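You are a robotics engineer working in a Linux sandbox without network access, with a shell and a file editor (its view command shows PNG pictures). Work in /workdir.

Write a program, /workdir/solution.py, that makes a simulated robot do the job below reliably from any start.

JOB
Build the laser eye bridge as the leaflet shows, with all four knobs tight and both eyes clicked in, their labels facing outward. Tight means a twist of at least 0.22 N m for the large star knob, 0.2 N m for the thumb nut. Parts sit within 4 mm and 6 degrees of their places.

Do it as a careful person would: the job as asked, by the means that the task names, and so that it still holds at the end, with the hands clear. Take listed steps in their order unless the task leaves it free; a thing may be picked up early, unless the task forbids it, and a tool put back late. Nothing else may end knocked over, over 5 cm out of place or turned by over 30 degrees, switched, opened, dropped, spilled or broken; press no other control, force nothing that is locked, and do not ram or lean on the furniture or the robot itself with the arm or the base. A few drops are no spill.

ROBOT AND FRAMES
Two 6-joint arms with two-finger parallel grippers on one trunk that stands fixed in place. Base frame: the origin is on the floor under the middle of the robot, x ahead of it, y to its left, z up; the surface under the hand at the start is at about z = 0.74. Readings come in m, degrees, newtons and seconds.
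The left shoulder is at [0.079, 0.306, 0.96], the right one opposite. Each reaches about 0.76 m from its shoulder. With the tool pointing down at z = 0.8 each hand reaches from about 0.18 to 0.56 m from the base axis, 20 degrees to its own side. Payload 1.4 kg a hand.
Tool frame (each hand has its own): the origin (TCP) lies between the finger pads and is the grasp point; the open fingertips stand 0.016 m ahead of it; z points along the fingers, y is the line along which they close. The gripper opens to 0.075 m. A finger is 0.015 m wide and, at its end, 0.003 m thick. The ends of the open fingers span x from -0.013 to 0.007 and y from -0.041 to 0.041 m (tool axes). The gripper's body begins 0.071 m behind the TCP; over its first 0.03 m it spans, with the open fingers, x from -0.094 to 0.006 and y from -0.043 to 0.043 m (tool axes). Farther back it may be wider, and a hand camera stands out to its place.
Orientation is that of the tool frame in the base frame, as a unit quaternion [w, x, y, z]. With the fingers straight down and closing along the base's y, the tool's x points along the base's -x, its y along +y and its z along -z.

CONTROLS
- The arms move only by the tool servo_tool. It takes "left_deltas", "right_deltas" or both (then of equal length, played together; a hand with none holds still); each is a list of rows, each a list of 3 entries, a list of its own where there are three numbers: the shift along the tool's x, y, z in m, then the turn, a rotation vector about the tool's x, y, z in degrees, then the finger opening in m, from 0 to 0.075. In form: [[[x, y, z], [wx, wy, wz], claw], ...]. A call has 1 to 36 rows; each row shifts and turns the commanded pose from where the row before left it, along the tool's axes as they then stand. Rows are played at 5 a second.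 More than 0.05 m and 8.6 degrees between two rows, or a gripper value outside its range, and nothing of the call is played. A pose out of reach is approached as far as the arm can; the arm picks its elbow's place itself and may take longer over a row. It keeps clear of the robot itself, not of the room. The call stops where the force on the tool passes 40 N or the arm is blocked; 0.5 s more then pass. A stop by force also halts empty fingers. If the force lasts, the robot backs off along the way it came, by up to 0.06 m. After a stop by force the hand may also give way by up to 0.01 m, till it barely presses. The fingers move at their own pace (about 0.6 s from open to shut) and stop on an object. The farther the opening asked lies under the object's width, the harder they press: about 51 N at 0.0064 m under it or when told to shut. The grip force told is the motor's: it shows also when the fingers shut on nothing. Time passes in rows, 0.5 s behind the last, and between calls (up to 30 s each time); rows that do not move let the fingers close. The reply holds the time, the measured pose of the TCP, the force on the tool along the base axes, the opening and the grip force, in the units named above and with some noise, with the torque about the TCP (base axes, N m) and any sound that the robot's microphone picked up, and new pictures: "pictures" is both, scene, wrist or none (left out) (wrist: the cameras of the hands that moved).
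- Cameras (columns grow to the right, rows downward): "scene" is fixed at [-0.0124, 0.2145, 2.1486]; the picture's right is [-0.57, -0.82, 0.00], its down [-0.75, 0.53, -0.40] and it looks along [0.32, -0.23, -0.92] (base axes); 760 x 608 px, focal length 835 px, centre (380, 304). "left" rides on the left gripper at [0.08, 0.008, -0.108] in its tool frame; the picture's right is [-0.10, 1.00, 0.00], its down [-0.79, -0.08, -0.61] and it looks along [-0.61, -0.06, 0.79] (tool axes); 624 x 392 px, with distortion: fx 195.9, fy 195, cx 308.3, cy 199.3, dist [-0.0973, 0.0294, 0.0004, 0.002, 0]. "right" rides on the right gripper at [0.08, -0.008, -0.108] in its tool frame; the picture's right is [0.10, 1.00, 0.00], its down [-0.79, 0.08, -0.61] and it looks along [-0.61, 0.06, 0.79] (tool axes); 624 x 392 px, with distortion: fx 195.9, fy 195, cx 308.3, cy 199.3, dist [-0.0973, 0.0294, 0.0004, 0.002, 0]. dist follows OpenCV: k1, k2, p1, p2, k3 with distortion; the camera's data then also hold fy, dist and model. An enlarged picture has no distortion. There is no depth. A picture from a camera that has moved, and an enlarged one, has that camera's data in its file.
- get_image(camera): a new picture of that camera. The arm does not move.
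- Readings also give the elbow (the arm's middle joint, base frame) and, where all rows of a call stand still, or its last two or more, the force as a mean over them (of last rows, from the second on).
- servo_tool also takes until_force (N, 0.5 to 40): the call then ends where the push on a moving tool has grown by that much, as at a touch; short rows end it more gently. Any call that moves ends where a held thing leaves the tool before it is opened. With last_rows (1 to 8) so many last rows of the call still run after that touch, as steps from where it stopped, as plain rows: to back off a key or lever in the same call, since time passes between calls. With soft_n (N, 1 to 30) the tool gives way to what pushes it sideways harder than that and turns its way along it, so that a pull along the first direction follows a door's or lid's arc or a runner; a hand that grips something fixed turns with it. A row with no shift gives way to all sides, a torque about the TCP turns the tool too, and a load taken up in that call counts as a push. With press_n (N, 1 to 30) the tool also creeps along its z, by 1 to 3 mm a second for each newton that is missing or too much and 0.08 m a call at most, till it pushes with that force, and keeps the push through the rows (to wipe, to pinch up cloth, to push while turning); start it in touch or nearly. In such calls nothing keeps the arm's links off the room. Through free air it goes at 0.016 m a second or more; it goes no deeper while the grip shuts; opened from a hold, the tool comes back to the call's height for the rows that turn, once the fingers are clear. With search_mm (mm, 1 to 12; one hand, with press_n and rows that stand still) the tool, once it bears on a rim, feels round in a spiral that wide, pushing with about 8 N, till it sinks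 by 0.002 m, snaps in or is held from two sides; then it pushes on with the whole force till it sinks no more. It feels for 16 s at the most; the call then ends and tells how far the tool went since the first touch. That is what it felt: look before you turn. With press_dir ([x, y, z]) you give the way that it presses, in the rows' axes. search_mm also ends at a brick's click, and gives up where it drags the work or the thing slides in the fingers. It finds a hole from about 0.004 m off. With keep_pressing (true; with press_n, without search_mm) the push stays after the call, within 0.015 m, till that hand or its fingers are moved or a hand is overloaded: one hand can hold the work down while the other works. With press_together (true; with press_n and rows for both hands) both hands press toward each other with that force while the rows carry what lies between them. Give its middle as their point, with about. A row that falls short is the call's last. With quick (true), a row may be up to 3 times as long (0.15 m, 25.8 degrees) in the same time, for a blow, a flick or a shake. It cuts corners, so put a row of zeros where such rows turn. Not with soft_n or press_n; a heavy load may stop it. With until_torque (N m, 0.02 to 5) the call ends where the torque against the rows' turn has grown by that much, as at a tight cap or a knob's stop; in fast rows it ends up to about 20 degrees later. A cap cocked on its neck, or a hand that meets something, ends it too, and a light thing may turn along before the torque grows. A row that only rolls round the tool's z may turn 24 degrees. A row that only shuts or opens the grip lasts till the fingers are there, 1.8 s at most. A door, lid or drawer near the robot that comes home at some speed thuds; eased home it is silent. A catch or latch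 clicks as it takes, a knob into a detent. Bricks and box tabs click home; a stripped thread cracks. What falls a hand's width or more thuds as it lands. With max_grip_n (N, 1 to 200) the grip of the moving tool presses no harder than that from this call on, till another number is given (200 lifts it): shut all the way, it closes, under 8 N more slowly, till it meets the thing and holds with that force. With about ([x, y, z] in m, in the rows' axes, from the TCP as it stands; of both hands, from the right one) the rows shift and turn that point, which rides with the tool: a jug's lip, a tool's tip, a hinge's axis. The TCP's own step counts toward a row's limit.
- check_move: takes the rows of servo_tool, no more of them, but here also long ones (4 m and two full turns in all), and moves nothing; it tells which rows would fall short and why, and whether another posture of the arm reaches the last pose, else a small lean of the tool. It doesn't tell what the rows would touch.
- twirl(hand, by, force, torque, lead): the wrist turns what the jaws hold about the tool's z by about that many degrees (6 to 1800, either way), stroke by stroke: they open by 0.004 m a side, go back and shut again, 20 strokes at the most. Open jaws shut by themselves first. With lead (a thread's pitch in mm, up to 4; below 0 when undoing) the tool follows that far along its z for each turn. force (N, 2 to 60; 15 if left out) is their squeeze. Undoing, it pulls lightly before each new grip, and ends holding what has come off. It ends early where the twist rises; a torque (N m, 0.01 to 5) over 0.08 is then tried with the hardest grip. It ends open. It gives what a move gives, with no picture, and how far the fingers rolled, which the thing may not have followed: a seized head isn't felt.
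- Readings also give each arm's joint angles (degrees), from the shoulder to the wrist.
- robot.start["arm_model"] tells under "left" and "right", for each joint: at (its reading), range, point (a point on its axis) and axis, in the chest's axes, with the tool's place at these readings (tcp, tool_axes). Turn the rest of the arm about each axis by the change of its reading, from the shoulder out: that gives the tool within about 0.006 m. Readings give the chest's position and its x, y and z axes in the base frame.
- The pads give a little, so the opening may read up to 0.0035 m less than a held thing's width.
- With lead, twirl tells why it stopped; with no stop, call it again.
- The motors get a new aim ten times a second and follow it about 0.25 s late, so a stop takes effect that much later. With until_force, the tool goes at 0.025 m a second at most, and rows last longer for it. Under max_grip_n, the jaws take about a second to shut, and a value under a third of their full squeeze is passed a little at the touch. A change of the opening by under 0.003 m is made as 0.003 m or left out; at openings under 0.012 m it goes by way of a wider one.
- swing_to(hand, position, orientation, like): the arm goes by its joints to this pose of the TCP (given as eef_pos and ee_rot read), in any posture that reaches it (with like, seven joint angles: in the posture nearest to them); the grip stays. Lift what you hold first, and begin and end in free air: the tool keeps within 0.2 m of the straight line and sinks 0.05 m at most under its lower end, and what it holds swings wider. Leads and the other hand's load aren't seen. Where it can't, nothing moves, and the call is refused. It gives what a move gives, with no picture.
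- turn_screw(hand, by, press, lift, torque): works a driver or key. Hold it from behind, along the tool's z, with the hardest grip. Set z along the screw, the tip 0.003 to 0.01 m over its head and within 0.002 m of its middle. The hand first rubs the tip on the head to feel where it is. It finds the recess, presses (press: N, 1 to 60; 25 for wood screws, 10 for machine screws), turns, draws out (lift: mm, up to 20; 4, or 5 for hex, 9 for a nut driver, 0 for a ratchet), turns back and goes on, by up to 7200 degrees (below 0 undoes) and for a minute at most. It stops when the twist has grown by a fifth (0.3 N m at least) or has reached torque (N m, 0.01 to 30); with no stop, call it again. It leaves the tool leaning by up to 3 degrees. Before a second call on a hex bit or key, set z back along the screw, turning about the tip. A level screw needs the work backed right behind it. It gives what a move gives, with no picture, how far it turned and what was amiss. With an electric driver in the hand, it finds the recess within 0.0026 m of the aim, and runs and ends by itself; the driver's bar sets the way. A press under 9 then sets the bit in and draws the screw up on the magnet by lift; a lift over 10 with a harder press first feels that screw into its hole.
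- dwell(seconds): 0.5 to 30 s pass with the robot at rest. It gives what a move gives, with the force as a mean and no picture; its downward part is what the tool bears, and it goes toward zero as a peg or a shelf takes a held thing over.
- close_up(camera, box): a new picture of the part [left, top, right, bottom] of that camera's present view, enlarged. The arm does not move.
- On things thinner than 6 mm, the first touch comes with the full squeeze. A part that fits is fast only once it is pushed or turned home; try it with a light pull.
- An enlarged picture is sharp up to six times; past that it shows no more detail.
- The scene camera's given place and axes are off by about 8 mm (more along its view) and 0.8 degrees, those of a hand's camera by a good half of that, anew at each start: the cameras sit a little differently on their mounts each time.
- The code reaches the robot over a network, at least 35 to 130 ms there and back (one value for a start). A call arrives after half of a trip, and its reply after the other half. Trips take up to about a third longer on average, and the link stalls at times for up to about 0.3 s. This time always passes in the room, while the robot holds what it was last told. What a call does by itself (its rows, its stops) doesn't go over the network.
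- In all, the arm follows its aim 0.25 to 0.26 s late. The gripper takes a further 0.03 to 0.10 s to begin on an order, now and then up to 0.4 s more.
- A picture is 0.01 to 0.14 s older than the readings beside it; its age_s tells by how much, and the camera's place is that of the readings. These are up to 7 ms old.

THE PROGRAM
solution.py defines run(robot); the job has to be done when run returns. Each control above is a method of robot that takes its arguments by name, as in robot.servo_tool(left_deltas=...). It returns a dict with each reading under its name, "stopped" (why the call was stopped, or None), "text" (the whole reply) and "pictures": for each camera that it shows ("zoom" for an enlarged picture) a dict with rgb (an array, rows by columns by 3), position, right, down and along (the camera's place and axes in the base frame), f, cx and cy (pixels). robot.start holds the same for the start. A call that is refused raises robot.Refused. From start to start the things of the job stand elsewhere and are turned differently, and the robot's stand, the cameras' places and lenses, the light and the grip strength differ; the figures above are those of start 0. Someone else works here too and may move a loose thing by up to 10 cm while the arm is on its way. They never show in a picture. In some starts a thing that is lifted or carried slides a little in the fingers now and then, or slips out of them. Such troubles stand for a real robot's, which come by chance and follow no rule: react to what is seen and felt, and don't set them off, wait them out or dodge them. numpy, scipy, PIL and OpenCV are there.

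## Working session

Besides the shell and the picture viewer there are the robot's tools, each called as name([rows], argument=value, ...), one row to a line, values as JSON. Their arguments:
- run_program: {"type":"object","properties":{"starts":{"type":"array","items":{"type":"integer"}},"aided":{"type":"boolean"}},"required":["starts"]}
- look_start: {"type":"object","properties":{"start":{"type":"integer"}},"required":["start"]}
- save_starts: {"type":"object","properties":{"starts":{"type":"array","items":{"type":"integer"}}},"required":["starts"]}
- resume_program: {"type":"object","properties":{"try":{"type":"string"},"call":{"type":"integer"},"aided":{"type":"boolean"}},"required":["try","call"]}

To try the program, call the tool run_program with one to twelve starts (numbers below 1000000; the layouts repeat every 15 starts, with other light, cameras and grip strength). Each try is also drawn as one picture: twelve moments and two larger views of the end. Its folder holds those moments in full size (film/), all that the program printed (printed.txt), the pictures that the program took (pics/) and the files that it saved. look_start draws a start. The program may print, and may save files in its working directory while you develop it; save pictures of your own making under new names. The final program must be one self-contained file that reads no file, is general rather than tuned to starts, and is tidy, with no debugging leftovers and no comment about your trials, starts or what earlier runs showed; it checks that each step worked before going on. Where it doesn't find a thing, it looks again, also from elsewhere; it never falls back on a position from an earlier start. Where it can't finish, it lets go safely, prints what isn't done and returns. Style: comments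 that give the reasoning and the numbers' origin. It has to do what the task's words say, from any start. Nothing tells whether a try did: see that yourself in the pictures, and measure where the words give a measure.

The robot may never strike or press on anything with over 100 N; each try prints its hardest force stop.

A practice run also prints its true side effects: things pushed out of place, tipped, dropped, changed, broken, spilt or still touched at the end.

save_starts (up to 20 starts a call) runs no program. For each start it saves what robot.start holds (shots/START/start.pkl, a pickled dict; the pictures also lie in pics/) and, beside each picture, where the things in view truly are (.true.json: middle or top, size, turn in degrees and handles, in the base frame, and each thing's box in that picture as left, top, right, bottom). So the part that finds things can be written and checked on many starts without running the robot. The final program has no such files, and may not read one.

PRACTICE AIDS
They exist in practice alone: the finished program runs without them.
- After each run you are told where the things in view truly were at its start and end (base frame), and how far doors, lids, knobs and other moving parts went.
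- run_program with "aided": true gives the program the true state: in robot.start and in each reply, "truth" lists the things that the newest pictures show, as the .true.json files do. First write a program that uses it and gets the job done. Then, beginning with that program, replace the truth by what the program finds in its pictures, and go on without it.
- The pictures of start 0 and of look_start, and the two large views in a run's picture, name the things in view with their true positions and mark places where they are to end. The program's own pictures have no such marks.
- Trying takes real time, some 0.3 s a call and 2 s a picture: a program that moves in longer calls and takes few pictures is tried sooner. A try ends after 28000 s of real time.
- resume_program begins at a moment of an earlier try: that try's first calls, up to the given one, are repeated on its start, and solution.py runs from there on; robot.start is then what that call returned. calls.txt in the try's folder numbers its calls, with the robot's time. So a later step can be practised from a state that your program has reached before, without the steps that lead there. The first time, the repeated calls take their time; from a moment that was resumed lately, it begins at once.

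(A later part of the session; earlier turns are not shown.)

```bash
cd /workdir && cat dev/log.py && cat dev/r4.py && cat dev/mk.sh && wc -l src/*.py
```

```text
Dev.v=1
@wrap(globals(),'steady_fit')
def _(f,shape,T,views,sigma,**k):
    r=f(shape,T,views,sigma,**k)
    if Dev.v>1:
        n=[snap(v,[(shape,r.T)],'%s %.2f'%(NAMES.get(id(shape),'seat'),r.quality),k.get('others',())) for v in views]
        dump(n[0],views,shape=shape,T=T,sigma=sigma,k=k,r=r.T)
        log('    fit',NAMES.get(id(shape),'seat'),'q %.2f n %d'%(r.quality,r.support),ds(difference(r.T,T)),'pic',n[0])
    return r
@wrap(Arm,'settle')
def _(f,self,goal,tol,point=np.eye(4),**k):
    c=Dev.calls;e=difference(goal,self.tool@point);r=f(self,goal,tol,point,**k);log('   settle',ds(e),'->',ds(difference(goal,self.tool@point)),r,Dev.calls-c);return r
@wrap(Arm,'line')
def _(f,self,T,*a,**k):
    r=f(self,T,*a,**k);log('   line',k.get('free',''),'err',ds(difference(T,self.tool)),'F',self.reply[self.name+'_contact_force'],'sag',self.sag/DEG);return r
@wrap(Arm,'grip')
def _(f,self,o,**k):
    T=self.tool;f(self,o,**k)
    if Dev.v>1: log('   grip %.1f -> %.1f'%(o/MM,self.width/MM),self.reply[self.name+'_finger_force'],'moved',ds(difference(self.tool,T)))
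@wrap(Bench,'go')
def _(f,self,arm,goal,*a,**k):
    t=Dev.simt;f(self,arm,goal,*a,**k)
    if Dev.v>1: log('  go',arm.name,(goal/DEG).round(),'err',(arm.links-goal)/DEG,'%.0fs'%(Dev.simt-t))
@wrap(Handling,'pick')
def _(f,self,th,c):
    log('PICK',th.kind.name,th.middle/MM,c.arm.name,'cost %.1f tilt %.0f open %.0f'%(c.cost,np.arccos(-c.tool[2,2])/DEG,c.opening/MM),'pinch',place(inverse(th.T)@c.tool,PINCH)/MM);T=th.T
    r=f(self,th,c);log('  picked',r,'moved',ds(difference(th.T,T)),'in hand pinch',place(inverse(c.arm.in_hand),PINCH)/MM if r else '');return r
@wrap(Handling,'put_down')
def _(f,self,arm,T):
    th=arm.held;log('PUT',th.kind.name,ps(T));f(self,arm,T);log('  put',th in self.bench.things,ds(difference(th.T,T)))
@wrap(Joining,'measure')
def _(f,self,arm,seat,copy):
    h=f(self,arm,seat,copy);m=frame(p=seat.marks.mean(0));log('  measure: part-home',ds(difference(arm.tool@arm.in_hand@m,h@m)),'depth %.1f'%(seat.depth/MM),'seat-nominal',ds(difference(h@m,self.bench.all_of(BASE)[0].T@seat.local@copy@m)));return h
@wrap(Joining,'gauge')
def _(f,self,arm,seat):
    r=f(self,arm,seat);log('  gauge',seat.kind.name,r and '%.1f'%(r/MM),ds(difference(seat.thing.T,seat.home)));return r
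@wrap(Handling,'sight')
def _(f,self,cam,th,*a):
    T=th.T;r=f(self,cam,th,*a);d=difference(th.T,T)
    if not r or length(d[:3])>6*MM or length(d[3:])>6*DEG: log('  SIGHT',th.kind.name,bool(r),ds(d),'pic',snap(r,[(th.kind.shape,th.T)],'sight') if r else 0)
    return r
@wrap(Handling,'set_aside')
def _(f,self,arm):
    log('ASIDE',arm.held.kind.name);f(self,arm)
@wrap(Fastening,'press_home')
def _(f,self,seat):
    log('PRESS');f(self,seat);arm=max(self.bench.arms,key=lambda a:length(a.links-a.home));T=seat.thing.T
    self.votes(seat.thing,T,self.bench.look(arm,place(T,EYE.corners),.02));self.gauge(arm,seat);seat.thing.T=T
_feel=Joining.feel
def _(arm,seat,home):
    T=arm.tool;_feel(arm,seat,home);log('  feel',ds(difference(arm.tool@arm.in_hand,T@arm.in_hand)))
Joining.feel=staticmethod(_)
_away=Joining.comes_away
def _(arm):
    T=arm.tool;r=_away(arm);log('  AWAY',r,ds(difference(arm.tool,T)));return r
Joining.comes_away=staticmethod(_)
@wrap(Handling,'votes')
def _(f,self,th,T,view):
    r=f(self,th,T,view)
    if th.kind.markings:
        n=snap(view,[(th.kind.shape,T)],'votes %s'%r);c=[]
        for pose in T@th.kind.flips:
            for m in th.kind.markings:
                P=place(pose,m.points);ok=(view.shows(P)&(unit(view.T[:3,3]-P)@pose[:3,:3]@m.normal>.3)).all(0)
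                if ok.mean()>.3: a,b=np.log(view.sample(view.project(P[:,ok])[0]).mean(1)+5);c.append('%.2f/%.2f'%((a-b)@m.tint,m.least))
        log('  votes',th.kind.name,r,*c,'pic',n)
    return r
@wrap(Survey,'scan')
def _(f,self,cam,*a,**k):
    old=list(self.bench.things);f(self,cam,*a,**k);new=self.bench.things
    log('  scan',cam.name,*['-%s %s'%(t.kind.name,(t.middle/MM).round()) for t in old if t not in new],*['+%s %s up%s'%(t.kind.name,(t.middle/MM).round(),t.T[2,:3].round(1)) for t in new if t not in old])
@wrap(Arm,'bear_down')
def _(f,self,tools,force,*a,**k):
    r=f(self,tools,force,*a,**k);log('   bear %.1f'%np.max(force),'err',ds(difference(self.tool,tools[-1])),'F',self.reply[self.name+'_contact_force'],'tw',self.twist,'w %.1f'%(self.width/MM),r or '');return r
@wrap(Fastening,'wrench')
def _(f,self,th):
    r=f(self,th);log('SCREW',th.kind.name,r[0].name,'tilt %.0f stroke %.0f'%(np.arccos(-r[1][2,2])/DEG,r[2]/DEG));return r
def truth(arm):
    if 'truth' not in Dev.spy.start or not arm.held: return ''
    r=Dev.spy.get_image(camera=arm.name);c=place(arm.tool@arm.in_hand,arm.held.kind.middle)
    t=min(r.get('truth',[]),key=lambda t:length(np.array(t.get('centre',[0,0,0]))-c),default=None)
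    return t and 'TRUE %s %s yaw %s tilt %s'%(t['name'],t['centre'],t.get('yaw'),t.get('tilt'))
@wrap(Job,'advance')
def _(f,self,seat):
    checkpoint(self,seat.kind.name+(' held' if self.holder() else ''));return f(self,seat)
_print=print
def print(*a,**k):
    if 'file' in k: _print(*a,**k)
    else: log('PRINT',*a)
def begin(robot):
    if STATE: return restore(robot,STATE)
    Dev.spy=Spy(robot);job=Job(Dev.spy);job.get_ready()
    for t in sorted(job.bench.things,key=lambda t:t.kind.name): log(t.kind.name,t.middle/MM,ps(t.T))
    return job
@wrap(Arm,'take')
def _(f,self,reply,*a):
    f(self,reply,*a)
    extra=[k for k in reply if not k.startswith(('left','right','chest','stop')) and k not in('time_s','stopped','text','pictures','truth')]
    if extra: log('  EXTRA',{k:str(reply[k])[:150] for k in extra})
def run(robot):
    job=None
    try:
        job=begin(robot);Dev.v=2
        for seat in job.seats[:UPTO]:
            if seat.done: continue
            if seat is job.seats[1]: job.persist(job.bring_forward,12)
            if not job.persist(lambda:job.advance(seat),24): break
    except Exception: oops()
    if job:
        checkpoint(job,'end');sys.stdout.write('done %d\n'%sum(s.done for s in job.seats))
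        try: job.persist(job.stand_clear,12)
        except Exception: oops()
#!/bin/bash
# usage: [UPTO=n] mk.sh dev/rX.py [checkpoint file]; builds /workdir/solution.py from src + dev hooks
cd /workdir; cat src/*.py dev/hooks.py dev/log.py "$1" > solution.py; echo "UPTO=${UPTO:-14}" >> solution.py
[ -n "$2" ] && echo "STATE='$(base64 -w0 $2)'" >> solution.py
python -c "import solution"
   185 src/10_geometry.py
   343 src/20_vision.py
   334 src/30_things.py
   306 src/40_arm.py
    53 src/45_blobs.py
   187 src/50_bench.py
   179 src/55_survey.py
   130 src/57_calibrate.py
   237 src/60_plan.py
   192 src/70_hand.py
   201 src/75_join.py
   144 src/80_screw.py
   161 src/90_job.py
  2652 total
```

```bash
cd /workdir; ls runs | tail -30
```

```text
034_start31
034_start32
034_start33
034_start34
034_start35
034_start36
034_start37
035_start38
035_start39
035_start40
035_start41
035_start42
035_start43
035_start44
035_start45
035_start46
035_start49
036_start40
036_start42
036_start44
037_start50
037_start51
037_start52
037_start54
037_start55
037_start57
037_start59
037_start62
037_start63
037_start64
```

```bash
cd /workdir && cat src/70_hand.py src/75_join.py
```

```text
# ----------------------------------------------------------------------------------------------
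# Taking, carrying and setting down
# ----------------------------------------------------------------------------------------------

class Handling:
    def __init__(self, bench):
        self.bench = bench

    def sight(self, camera, thing, radius=0.012):
        """Measures a resting thing anew, in the camera's own reckoning, and returns the picture.
        None if the thing is not near where it was."""
        kind, sigma, T = thing.kind, spread([5, 5, 2.5], [1, 1, 6]), thing.kind.settled(thing.T)
        view = self.bench.look(camera, place(T, kind.corners), radius)
        others = self.bench.around(thing.middle, 0.15, [thing])
        if len(outline(kind.shape, T, view, others).points) < 0.25 * len(outline(kind.shape, T, view, whole=True).points):
            return view                 # mostly hidden from here, so the picture tells nothing new
        headings = kind.headings(T, min(10 * DEG, 4 * MM / kind.radius))
        if kind is POST and T[2, 2] > 0.9:          # its square foot is out of sight
            headings, sigma[5] = np.zeros(1), 0.1 * DEG
        found = steady_fit(kind.shape, T, [view], sigma, others=others)
        if found.quality < SURE:
            away = 6 * MM * unit((thing.middle - view.T[:3, 3]) * [1, 1, 0])
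            turned = about(thing.middle, turn(2, headings)) @ T
            poses = (frame(p=np.outer(np.arange(-2, 3), away))[:, None] @ turned).reshape(-1, 4, 4)
            other = locate(kind.shape, poses, [view], radius, sigma, others, level=False, tries=5)
            found = other if beats(other, found) else found
        if found.quality < FOUND:
            found = propped(kind, found, view, others)
        if found.quality < FOUND:
            return None
        thing.T = kind.nearest(found.T, T)
        thing.sure &= not kind.markings or length(difference(thing.T, T)[3:]) < 30 * DEG
        return view

    def votes(self, thing, T, view):
        """For each flip of T: 1 for every marking that the picture shows, -1 for one that it should and does not."""
        eye, votes = view.T[:3, 3], np.zeros(len(thing.kind.flips))
        for (index, pose), mark in itertools.product(enumerate(T @ thing.kind.flips), thing.kind.markings):
            points = place(pose, mark.points)
            shown = view.shows(points) & (unit(eye - points) @ pose[:3, :3] @ mark.normal > np.cos(72 * DEG))
            for shape, other in self.bench.around(pose[:3, 3], 0.15, [thing]):
                shown[shown] = ~shape.hides(place(inverse(other), points[shown]), place(inverse(other), eye))
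            if shown.all(0).mean() > 0.3:
                inside, beside = np.log(view.sample(view.project(points[:, shown.all(0)])[0]).mean(1) + 5)
                votes[index] += 1 if (inside - beside) @ mark.tint > mark.least else -1
        return votes

    def orient(self, thing):
        """Tells by its markings which way round a resting thing lies."""
        kind, votes = thing.kind, np.zeros(len(thing.kind.flips))
        faces = [(place(T, mark.points[0].mean(0)), T[:3, :3] @ mark.normal)
                 for T in thing.T @ kind.flips for mark in kind.markings]
        for arm in self.bench.vantages(*np.swapaxes(faces, 0, 1), [thing]):
            view = self.sight(arm, thing)
            if not view:
                self.bench.forget(thing)
                return
            votes += self.votes(thing, thing.T, view)
            if (votes == votes.max()).sum() == 1:
                thing.T, thing.sure = thing.T @ kind.flips[votes.argmax()], True
                return
        raise Mishap("the markings of the %s cannot be made out" % kind.name)

    def see_held(self, arm, views=None):
        """Measures how the thing sits in the hand. It can slide along the pads and swivel between them."""
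        kind, pinch = arm.held.kind, arm.tool @ frame(p=PINCH)
        T, sigma = arm.tool @ arm.in_hand, spread([3, 1, 3], [2, 4, 2])
        views = views or [self.bench.look(arm, place(T, kind.corners), 0.012)]
        others = self.bench.around(pinch[:3, 3], 0.15, [arm.held])
        found = steady_fit(kind.shape, T, views, sigma, others=others, axes=pinch)
        if found.quality < 0.72:
            views = [self.bench.look(arm, place(T, kind.corners), 0.05)] + views
            swivels = pinch @ turn(1, np.arange(-48, 49, 6) * DEG) @ inverse(pinch)
            poses = (shift(z=-np.arange(0, kind.radius, 0.012))[:, None] @ swivels @ T).reshape(-1, 4, 4)
            fits = [steady_fit(kind.shape, guess, views, spread([8, 3, 8], 8), others=others, axes=pinch)
                    for guess in [T, arm.held.T] + seek(kind.shape, poses, views[0], 0.012, others, level=False)[:5]]
            fits = [each for each in fits if Obstacles(kind.obstacles(each.T)).distances(pinch[:3, 3]).min() < 0.012]
            found = steady_fit(kind.shape, T, views, sigma, others=others, axes=pinch)
            found = max([found] + [each for each in fits if beats(each, found)], key=lambda each: each.quality)
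        if found.quality < FOUND:
            raise Mishap("the %s cannot be made out in the hand" % kind.name)
        arm.in_hand = inverse(arm.tool) @ found.T

    def check_hold(self, arm, views=None, leeway=1.):
        """Measures the held thing anew; if it has moved by more than a few millimetres, the plan is void."""
        before, kind = arm.in_hand, arm.held.kind
        self.see_held(arm, views)
        moved = difference(arm.in_hand @ frame(p=kind.middle), before @ frame(p=kind.middle)) / leeway
        if length(moved[:3]) > 3 * MM or length(moved[3:]) > 4 * DEG:
            raise Mishap("the %s has slid in the fingers" % kind.name)

    def carry(self, arm, T):
        """Brings the held thing over the pose T."""
        self.bench.go(arm, self.above(arm, T @ inverse(arm.in_hand), arm.width))
        self.check_hold(arm)

    def pick(self, thing, choice):
        """Takes a thing. False if, seen from close by, it lies otherwise than the choice assumed."""
        arm, kind, assumed = choice.arm, thing.kind, thing.T
        grasp = inverse(assumed) @ choice.tool
        self.bench.go(arm, self.above(arm, choice.tool, choice.opening), choice.opening)
        for height in (0.012, 0):
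            if not self.sight(arm, thing):
                self.bench.forget(thing)
                return False
            if length(place(thing.T, kind.corners) - place(assumed, kind.corners)).max() > 0.012:
                return False
            arm.line(shift(z=height) @ thing.T @ grasp)
        arm.settle(thing.T @ grasp, spread([1.8, 1.8, 1.3], 2), rounds=3)
        self.sight(arm, thing)
        arm.grip(0)
        if arm.width < 3 * MM:
            arm.grip(choice.opening)
            self.rise(arm)
            raise Mishap("the fingers shut on nothing")
        arm.held, arm.in_hand = thing, self.squeezed(thing, inverse(arm.tool) @ thing.T)
        for _ in range(2):
            self.rise(arm)
            self.see_held(arm)
            if place(arm.tool @ arm.in_hand, kind.middle)[2] > thing.middle[2] + 4 * MM:
                return True
        self.let_go(arm)
        self.rise(arm)
        raise Mishap("the %s has slid through the fingers" % kind.name)

    @staticmethod
    def squeezed(thing, in_hand):
        """Where the jaws will have pushed a thing: onto the nearest of its grips."""
        grasps = (thing.kind.copies[:, None] @ thing.kind.grasps).reshape(-1, 4, 4)
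        pinches = in_hand @ grasps @ frame(p=PINCH)
        best = pinches[np.argmin(length(pinches[:, :3, 3] - PINCH) + 0.02 * length(pinches[:, :3, 1] - Y))]
        align = frame(Rotation.align_vectors([Y], [best[:3, 1]])[0].as_matrix())
        return shift(y=-best[1, 3]) @ about(best[:3, 3], align) @ in_hand

    def let_go(self, arm):
        """Opens without a jolt, and at first only a little, so that the thing settles between the pads."""
        arm.relax()
        width = arm.width
        arm.grip(min(width + 3.5 * MM, OPEN))
        arm.held = None
        arm.relax()
        arm.grip(min(width + RELEASE, OPEN))

    def above(self, arm, tool, width):
        """The lowest posture straight over `tool` in which hand and load are clear of everything,
        short of the end of the arm's reach and of anything overhead."""
        links = arm.true.links(shift(z=np.arange(0, 0.13, 0.005)) @ tool)
        gaps = self.bench.obstacles().gap(*arm.balls(links, width, arm.load))
        barred = (room(links) < -2 * DEG) | (gaps < np.minimum(np.maximum.accumulate(gaps), 0) - 2.5 * MM)
        worth = np.minimum(gaps, 0.8 * BERTH) + 1e-6 * np.minimum(np.arange(len(links)), 6)     # 3 cm, if all else is equal
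        return links[2 + np.argmax(worth[2:max(3, np.argmax(np.r_[barred, True]))])]

    def rise(self, arm):
        """Straight up, or at the end of the arm's reach by the shoulder alone."""
        arm.aim, goal = arm.links, self.above(arm, arm.tool, arm.width)
        if min(room(goal), room(arm.links)) < -2 * DEG:
            arm.nudge(-LIFT * arm.dip(np.eye(4)), np.linspace(0, 1, 7)[1:])
        else:
            arm.line(arm.true.tool(goal))

    def put_down(self, arm, T):
        thing = arm.held
        self.carry(arm, shift(z=0.01) @ T)
        self.land(arm, T)
        if not self.sight(arm, thing):
            self.bench.forget(thing)

    def land(self, arm, T):
        thing, tool = arm.held, T @ inverse(arm.in_hand)
        arm.line(shift(z=5 * MM) @ tool)
        arm.settle(shift(z=5 * MM) @ tool, spread([5, 5, 1.5], [1.5, 1.5, 5]), rounds=2)
        # The table's height is known to 2 or 3 mm; the soft arm takes up the excess with a few newtons.
        arm.follow(arm.straight(shift(z=-2.5 * MM) @ tool, 0.15), free=False)
        thing.T = thing.kind.resting(T, place(arm.tool @ arm.in_hand, thing.kind.middle))
        self.let_go(arm)
        self.rise(arm)

    def set_aside(self, arm):
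        """For a thing that is held too awkwardly for anything else: lays it on a free patch, as flat as will go."""
        thing, obstacles = arm.held, Obstacles(self.bench.obstacles().rows[1:])
        tools = self.bench.postures(arm)[1]
        lowest = np.minimum((tools[:, 2, :3] @ arm.load.T).min(1), tools[:, 2, :3] @ PINCH - 0.014)
        tools = shift(z=TABLE - lowest - tools[:, 2, 3]) @ tools
        middles = (tools @ arm.in_hand @ frame(p=thing.kind.middle))[:, :3, 3]
        costs = 200 * middles[:, 2] + 60 * length(middles[:, :2] - [0.33, 0.15 * arm.side]) ** 2
        best = np.argsort(costs)[:1500]
        free = obstacles.gap(arm.load @ np.swapaxes(tools[best, :3, :3], 1, 2) + tools[best, None, :3, 3], 0)
        costs = costs[best] - 500 * free + strain(arm, tools[best], arm.width + RELEASE, UP_AND_DOWN, obstacles)
        tool = tools[best[costs.argmin()]]
        self.bench.go(arm, self.above(arm, shift(z=0.02) @ tool, arm.width))
        self.land(arm, tool @ arm.in_hand)
        self.bench.forget(thing)
# ----------------------------------------------------------------------------------------------
# Joining a held part to the bridge
# ----------------------------------------------------------------------------------------------

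HOVER = 4 * MM                  # the gap at which a part is lined up
TOUCH = 2.5                     # newtons with which a part is slid over its seat or started on its thread
# Where such a slide leads, along and across the line of sight. The part trails it by some 4 mm.
SWEEP = np.array([(6, 0), (-6.5, 0), (6, 1.5), (-6.5, -1.5), (-1, 5.5), (-1, -5.5), (0, 0)]) * MM
BITE = 8 * MM                   # how far past the rim a part is sent at first; on the rim that makes 1 or 2 N


class Joining(Handling):
    def nominal(self, seat):
        return self.bench.all_of(BASE)[0].T @ seat.local

    def see_seat(self, arm, seat, views, part):
        """The seat's pose in the arm's own reckoning, from the outlines of what is built there, or None."""
        bench, nominal = self.bench, self.nominal(seat)
        reach = 0.025 if seat.kind is EYE else 0.09
        built = [thing for thing in bench.things if not thing.loose and thing.kind in seat.supports
                 and Obstacles(thing.kind.obstacles(thing.T)).distances(place(nominal, seat.marks)).min() < reach]
        axes = frame(p=place(nominal, seat.marks.mean(0) + seat.depth * UP))
        shape = Shape()
        for thing in built:
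            shape.add(thing.kind.shape, inverse(nominal) @ thing.T)
        others = bench.around(nominal[:3, 3], 0.15, built + [arm.held, seat.thing]) + [(seat.kind.shape, part)]
        # The calibration is good to a millimetre or two, and knows the tilt better than any picture.
        # Only a hanger can stand askew: it has play round its stud, and the posts in their sockets.
        sigma = spread(1.5, [0.5, 0.5, 2] if seat.kind is EYE else [0.05, 0.05, 0.4])
        found = steady_fit(shape, nominal, views, sigma, others=others, axes=axes)
        if found.quality < FOUND - 0.2:          # bright metal and threads show their edges poorly
            return None
        if seat.screwed:                # a post's stud has play in the bar
            stud = fit(stud_shape(1, seat.depth / MM), found.T, views, spread([0.4, 0.4, 0.1], 0.05), SHORT_REACH,
                       others, axes)
            found = stud if stud.quality > FOUND - 0.15 and stud.support > 20 else found
        return found.T

    def views_of(self, arm, seat, part):
        """One picture of the part and its seat, and a closer one of each place where they meet."""
        both = np.vstack([place(T, seat.kind.corners) for T in (part, self.nominal(seat))])
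        meetings = place(shift(z=seat.depth) @ self.nominal(seat), seat.marks)
        return ([self.bench.look(arm, both, 0.06 if seat.kind is HANGER else 0.03)]
                + [self.bench.look(arm, [point], 0.04 if seat.guided else 0.022) for point in meetings])

    def measure(self, arm, seat, copy, known=None):
        """Measures part and seat in the same pictures, so that the camera's own error drops out.
        `known` is the seat's pose as seen a moment ago; it serves if the seat is hidden now."""
        views, thing = self.views_of(arm, seat, arm.tool @ arm.in_hand), arm.held
        self.check_hold(arm, views, 2)
        if self.votes(thing, arm.tool @ arm.in_hand, views[0])[0] < 0:
            thing.sure = False
            raise Mishap("the %s is the wrong way round" % thing.kind.name)
        seen = self.see_seat(arm, seat, views, arm.tool @ arm.in_hand)
        if seen is None and known is None:
            raise Mishap("the seat of the %s cannot be made out" % seat.kind.name)
        return known if seen is None else seen @ copy

    def line_up(self, arm, seat, copy):
        """Brings the part to hover where a turn of the shoulder alone takes it onto its seat; returns the seat's pose."""
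        mark, home = frame(p=seat.marks.mean(0)), None
        for _ in range(5):
            home = self.measure(arm, seat, copy, home)
            point = arm.in_hand @ mark
            touch = arm.true.links(shift(z=seat.depth) @ home @ shift(y=-MM * seat.guided) @ inverse(arm.in_hand))
            goal = arm.true.tool(touch - HOVER * arm.dip(point)) @ point
            error = difference(goal, arm.tool @ point)
            if np.abs(error / seat.tolerance).max() < 1.2 or self.entered(arm, seat, home):
                break
            if length(error[:3]) > 4 * MM or length(error[3:]) > 2 * DEG:
                arm.line(goal @ inverse(point), 0.2)
            arm.settle(goal, seat.tolerance, point)
        return home

    def height(self, arm, seat, home):
        """How far the part's marks are above home, at the most."""
        return (place(arm.tool @ arm.in_hand, seat.marks) - place(home, seat.marks))[:, 2].max()

    def entered(self, arm, seat, home):
        """A knob gets no farther than the start of its thread; on the stud's tip it stands 1 to 2 mm higher."""
        off = length((place(arm.tool @ arm.in_hand, seat.marks) - place(home, seat.marks))[:, :2]).max()
        needed = -0.6 * MM if seat.screwed else min(3 * MM, seat.depth / 3)
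        return seat.depth - self.height(arm, seat, home) > needed and off < 4 * MM

    @staticmethod
    def feel(arm, seat, home):
        """Slides a part about that bears on the rim, mostly along the line of sight, in which a picture tells
        least. A guided part can only be off along the bar."""
        sight = home[:3, 0] if seat.guided else unit((home[:3, 3] - arm.camera_pose[:3, 3]) * [1, 1, 0])
        across, lean = (np.zeros(3), 2 * MM * home[:3, 1]) if seat.guided else (np.cross(UP, sight), 0)
        arm.aim, start, stops = arm.links, arm.tool, SWEEP @ [sight, across] + lean
        for a, b in zip([np.zeros(3), *stops], stops):
            arm.bear_down(frame(p=np.linspace(a, b, 2 + int(length(b - a) / (2 * MM)))[1:]) @ start, TOUCH)

    @staticmethod
    def comes_away(arm):
        """Lifts a part off its seat. If it has caught there, this pulls with 3 N, too little to lift the bridge."""
        arm.aim, start = arm.links, arm.tool
        arm.line(shift(z=0.014) @ start, 0.15, free=False, rest=2)
        return arm.tool[2, 3] - start[2, 3] > 5 * MM

    def offer(self, arm, seat, copy):
        """One try at getting the part past the rim; returns the seat's pose if it has worked."""
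        home = self.line_up(arm, seat, copy)
        if seat.guided:
            arm.line(frame(p=3 * MM * home[:3, 1]) @ arm.tool, 0.15, free=False)
        way = max(self.height(arm, seat, home) - seat.depth + BITE, 0) * arm.dip(arm.in_hand)
        arm.nudge(way, np.linspace(0, 1, 7)[1:], free=False, rest=2)
        for search in (True,) if seat.screwed else (False, True):
            if search:
                self.feel(arm, seat, home)
            home = self.measure(arm, seat, copy, home)
            if self.entered(arm, seat, home):
                return home
        return None

    def enter(self, arm, seat, T):
        """Gets the part past the rim of its seat; returns the seat's pose."""
        copy, arrival = inverse(self.nominal(seat)) @ T, seat.motions(self.bench.all_of(BASE)[0].T)[1] @ T
        self.carry(arm, arrival)
        arm.line(arrival @ inverse(arm.in_hand))
        for _ in range(4):
            try:
                home = self.offer(arm, seat, copy)
            except Mishap:
                if seat.screwed and arm.width > 3 * MM and not self.comes_away(arm):
                    return T
                raise
            if home is not None:
                return home
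            if not self.comes_away(arm) and seat.screwed:
                return T
        raise Mishap("the %s does not go into its seat" % seat.kind.name)

    def lower(self, arm, seat, home):
        """Takes the part the rest of the way, or a knob onto the start of its thread."""
        if seat.kind is POST:           # held lightly, it can swivel and does not wedge
            arm.grip(arm.width - 0.5 * MM)
        arm.aim = arm.links
        if seat.screwed:
            axis = place(arm.tool, arm.in_hand[:3, 3])
            arm.bear_down(about(axis, turn(2, np.linspace(0, -FIRST_TURN, 16))) @ arm.tool, TOUCH)
            return arm.tool @ arm.in_hand
        arm.line(shift(z=-2 * MM) @ home @ inverse(arm.in_hand), 0.15, free=False, rest=2)
        return home

    def gauge(self, arm, seat):
        """Measures a part that was let go: how high it stands over its seat, or None if it is not upright on it."""
        thing = seat.thing
        views, others = self.views_of(arm, seat, thing.T), self.bench.around(thing.middle, 0.15, [thing])
        seen = self.see_seat(arm, seat, views, thing.T)
        if seen is None:
            return None
        home = seen @ inverse(self.nominal(seat)) @ seat.home
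        guesses = shift(z=np.linspace(0, seat.depth, 2 + int(seat.depth / 0.008))) @ frame(thing.T[:3, :3], home[:3, 3])
        guesses = sorted(guesses, key=lambda T: length(T[:3, 3] - thing.T[:3, 3]))
        fits = []
        for guess, twist in itertools.product(guesses, turns(18)[:3 if seat.screwed else 1]):
            fits.append(steady_fit(thing.kind.shape, guess @ twist, views, spread([1, 1, 2], [2, 2, 5]), others=others))
            if fits[-1].quality > SURE:
                break
        found = max(fits, key=lambda each: each.quality)
        if found.quality < FOUND:
            return None
        thing.T = found.T
        errors = place(found.T, seat.marks) - place(home, seat.marks)
        upright = length(errors[:, :2]).max() < 4 * MM and found.T[:3, 2] @ home[:3, 2] > np.cos(5 * DEG)
        return errors[:, 2].max() if upright else None

    def inspect(self, seat, arm=None):
        """Gauges a part from where the arm stands, and if that shows nothing, from elsewhere."""
        points = place(seat.home, seat.kind.balls[::len(seat.kind.balls) // 12])
        toward = unit(UP - 2 * X)           # from the side, where heights show best
        for arm in itertools.chain([arm] if arm else [], self.bench.vantages(points, toward, [seat.thing], 2)):
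            height = self.gauge(arm, seat)
            if arm.width < OPEN - 3 * MM:
                self.rise(arm)
            if height is not None:
                return height
        return None

    def join(self, arm, seat, T):
        thing = arm.held
        thing.T = self.enter(arm, seat, T)
        seat.thing, seat.home = thing, T
        for each in self.bench.arms:
            each.heard = ""
        try:
            thing.T = self.lower(arm, seat, thing.T)
        finally:                        # a part that has caught would pull the bridge out of its sockets
            self.let_go(arm)
        self.accept(seat, arm)

    def accept(self, seat, arm=None):
        """Checks a part that was left on its seat. If it does not sit there, it counts as loose again."""
        thing, height = seat.thing, self.inspect(seat, arm)
        if height is None or height > seat.proud:
            seat.thing = None
            raise Mishap("the %s does not sit in its place" % seat.kind.name)
        thing.T = frame(thing.T[:3, :3], seat.home[:3, 3] + height * UP) if seat.screwed else seat.home
        thing.loose, seat.done = False, not seat.screwed and seat.kind is not EYE
```

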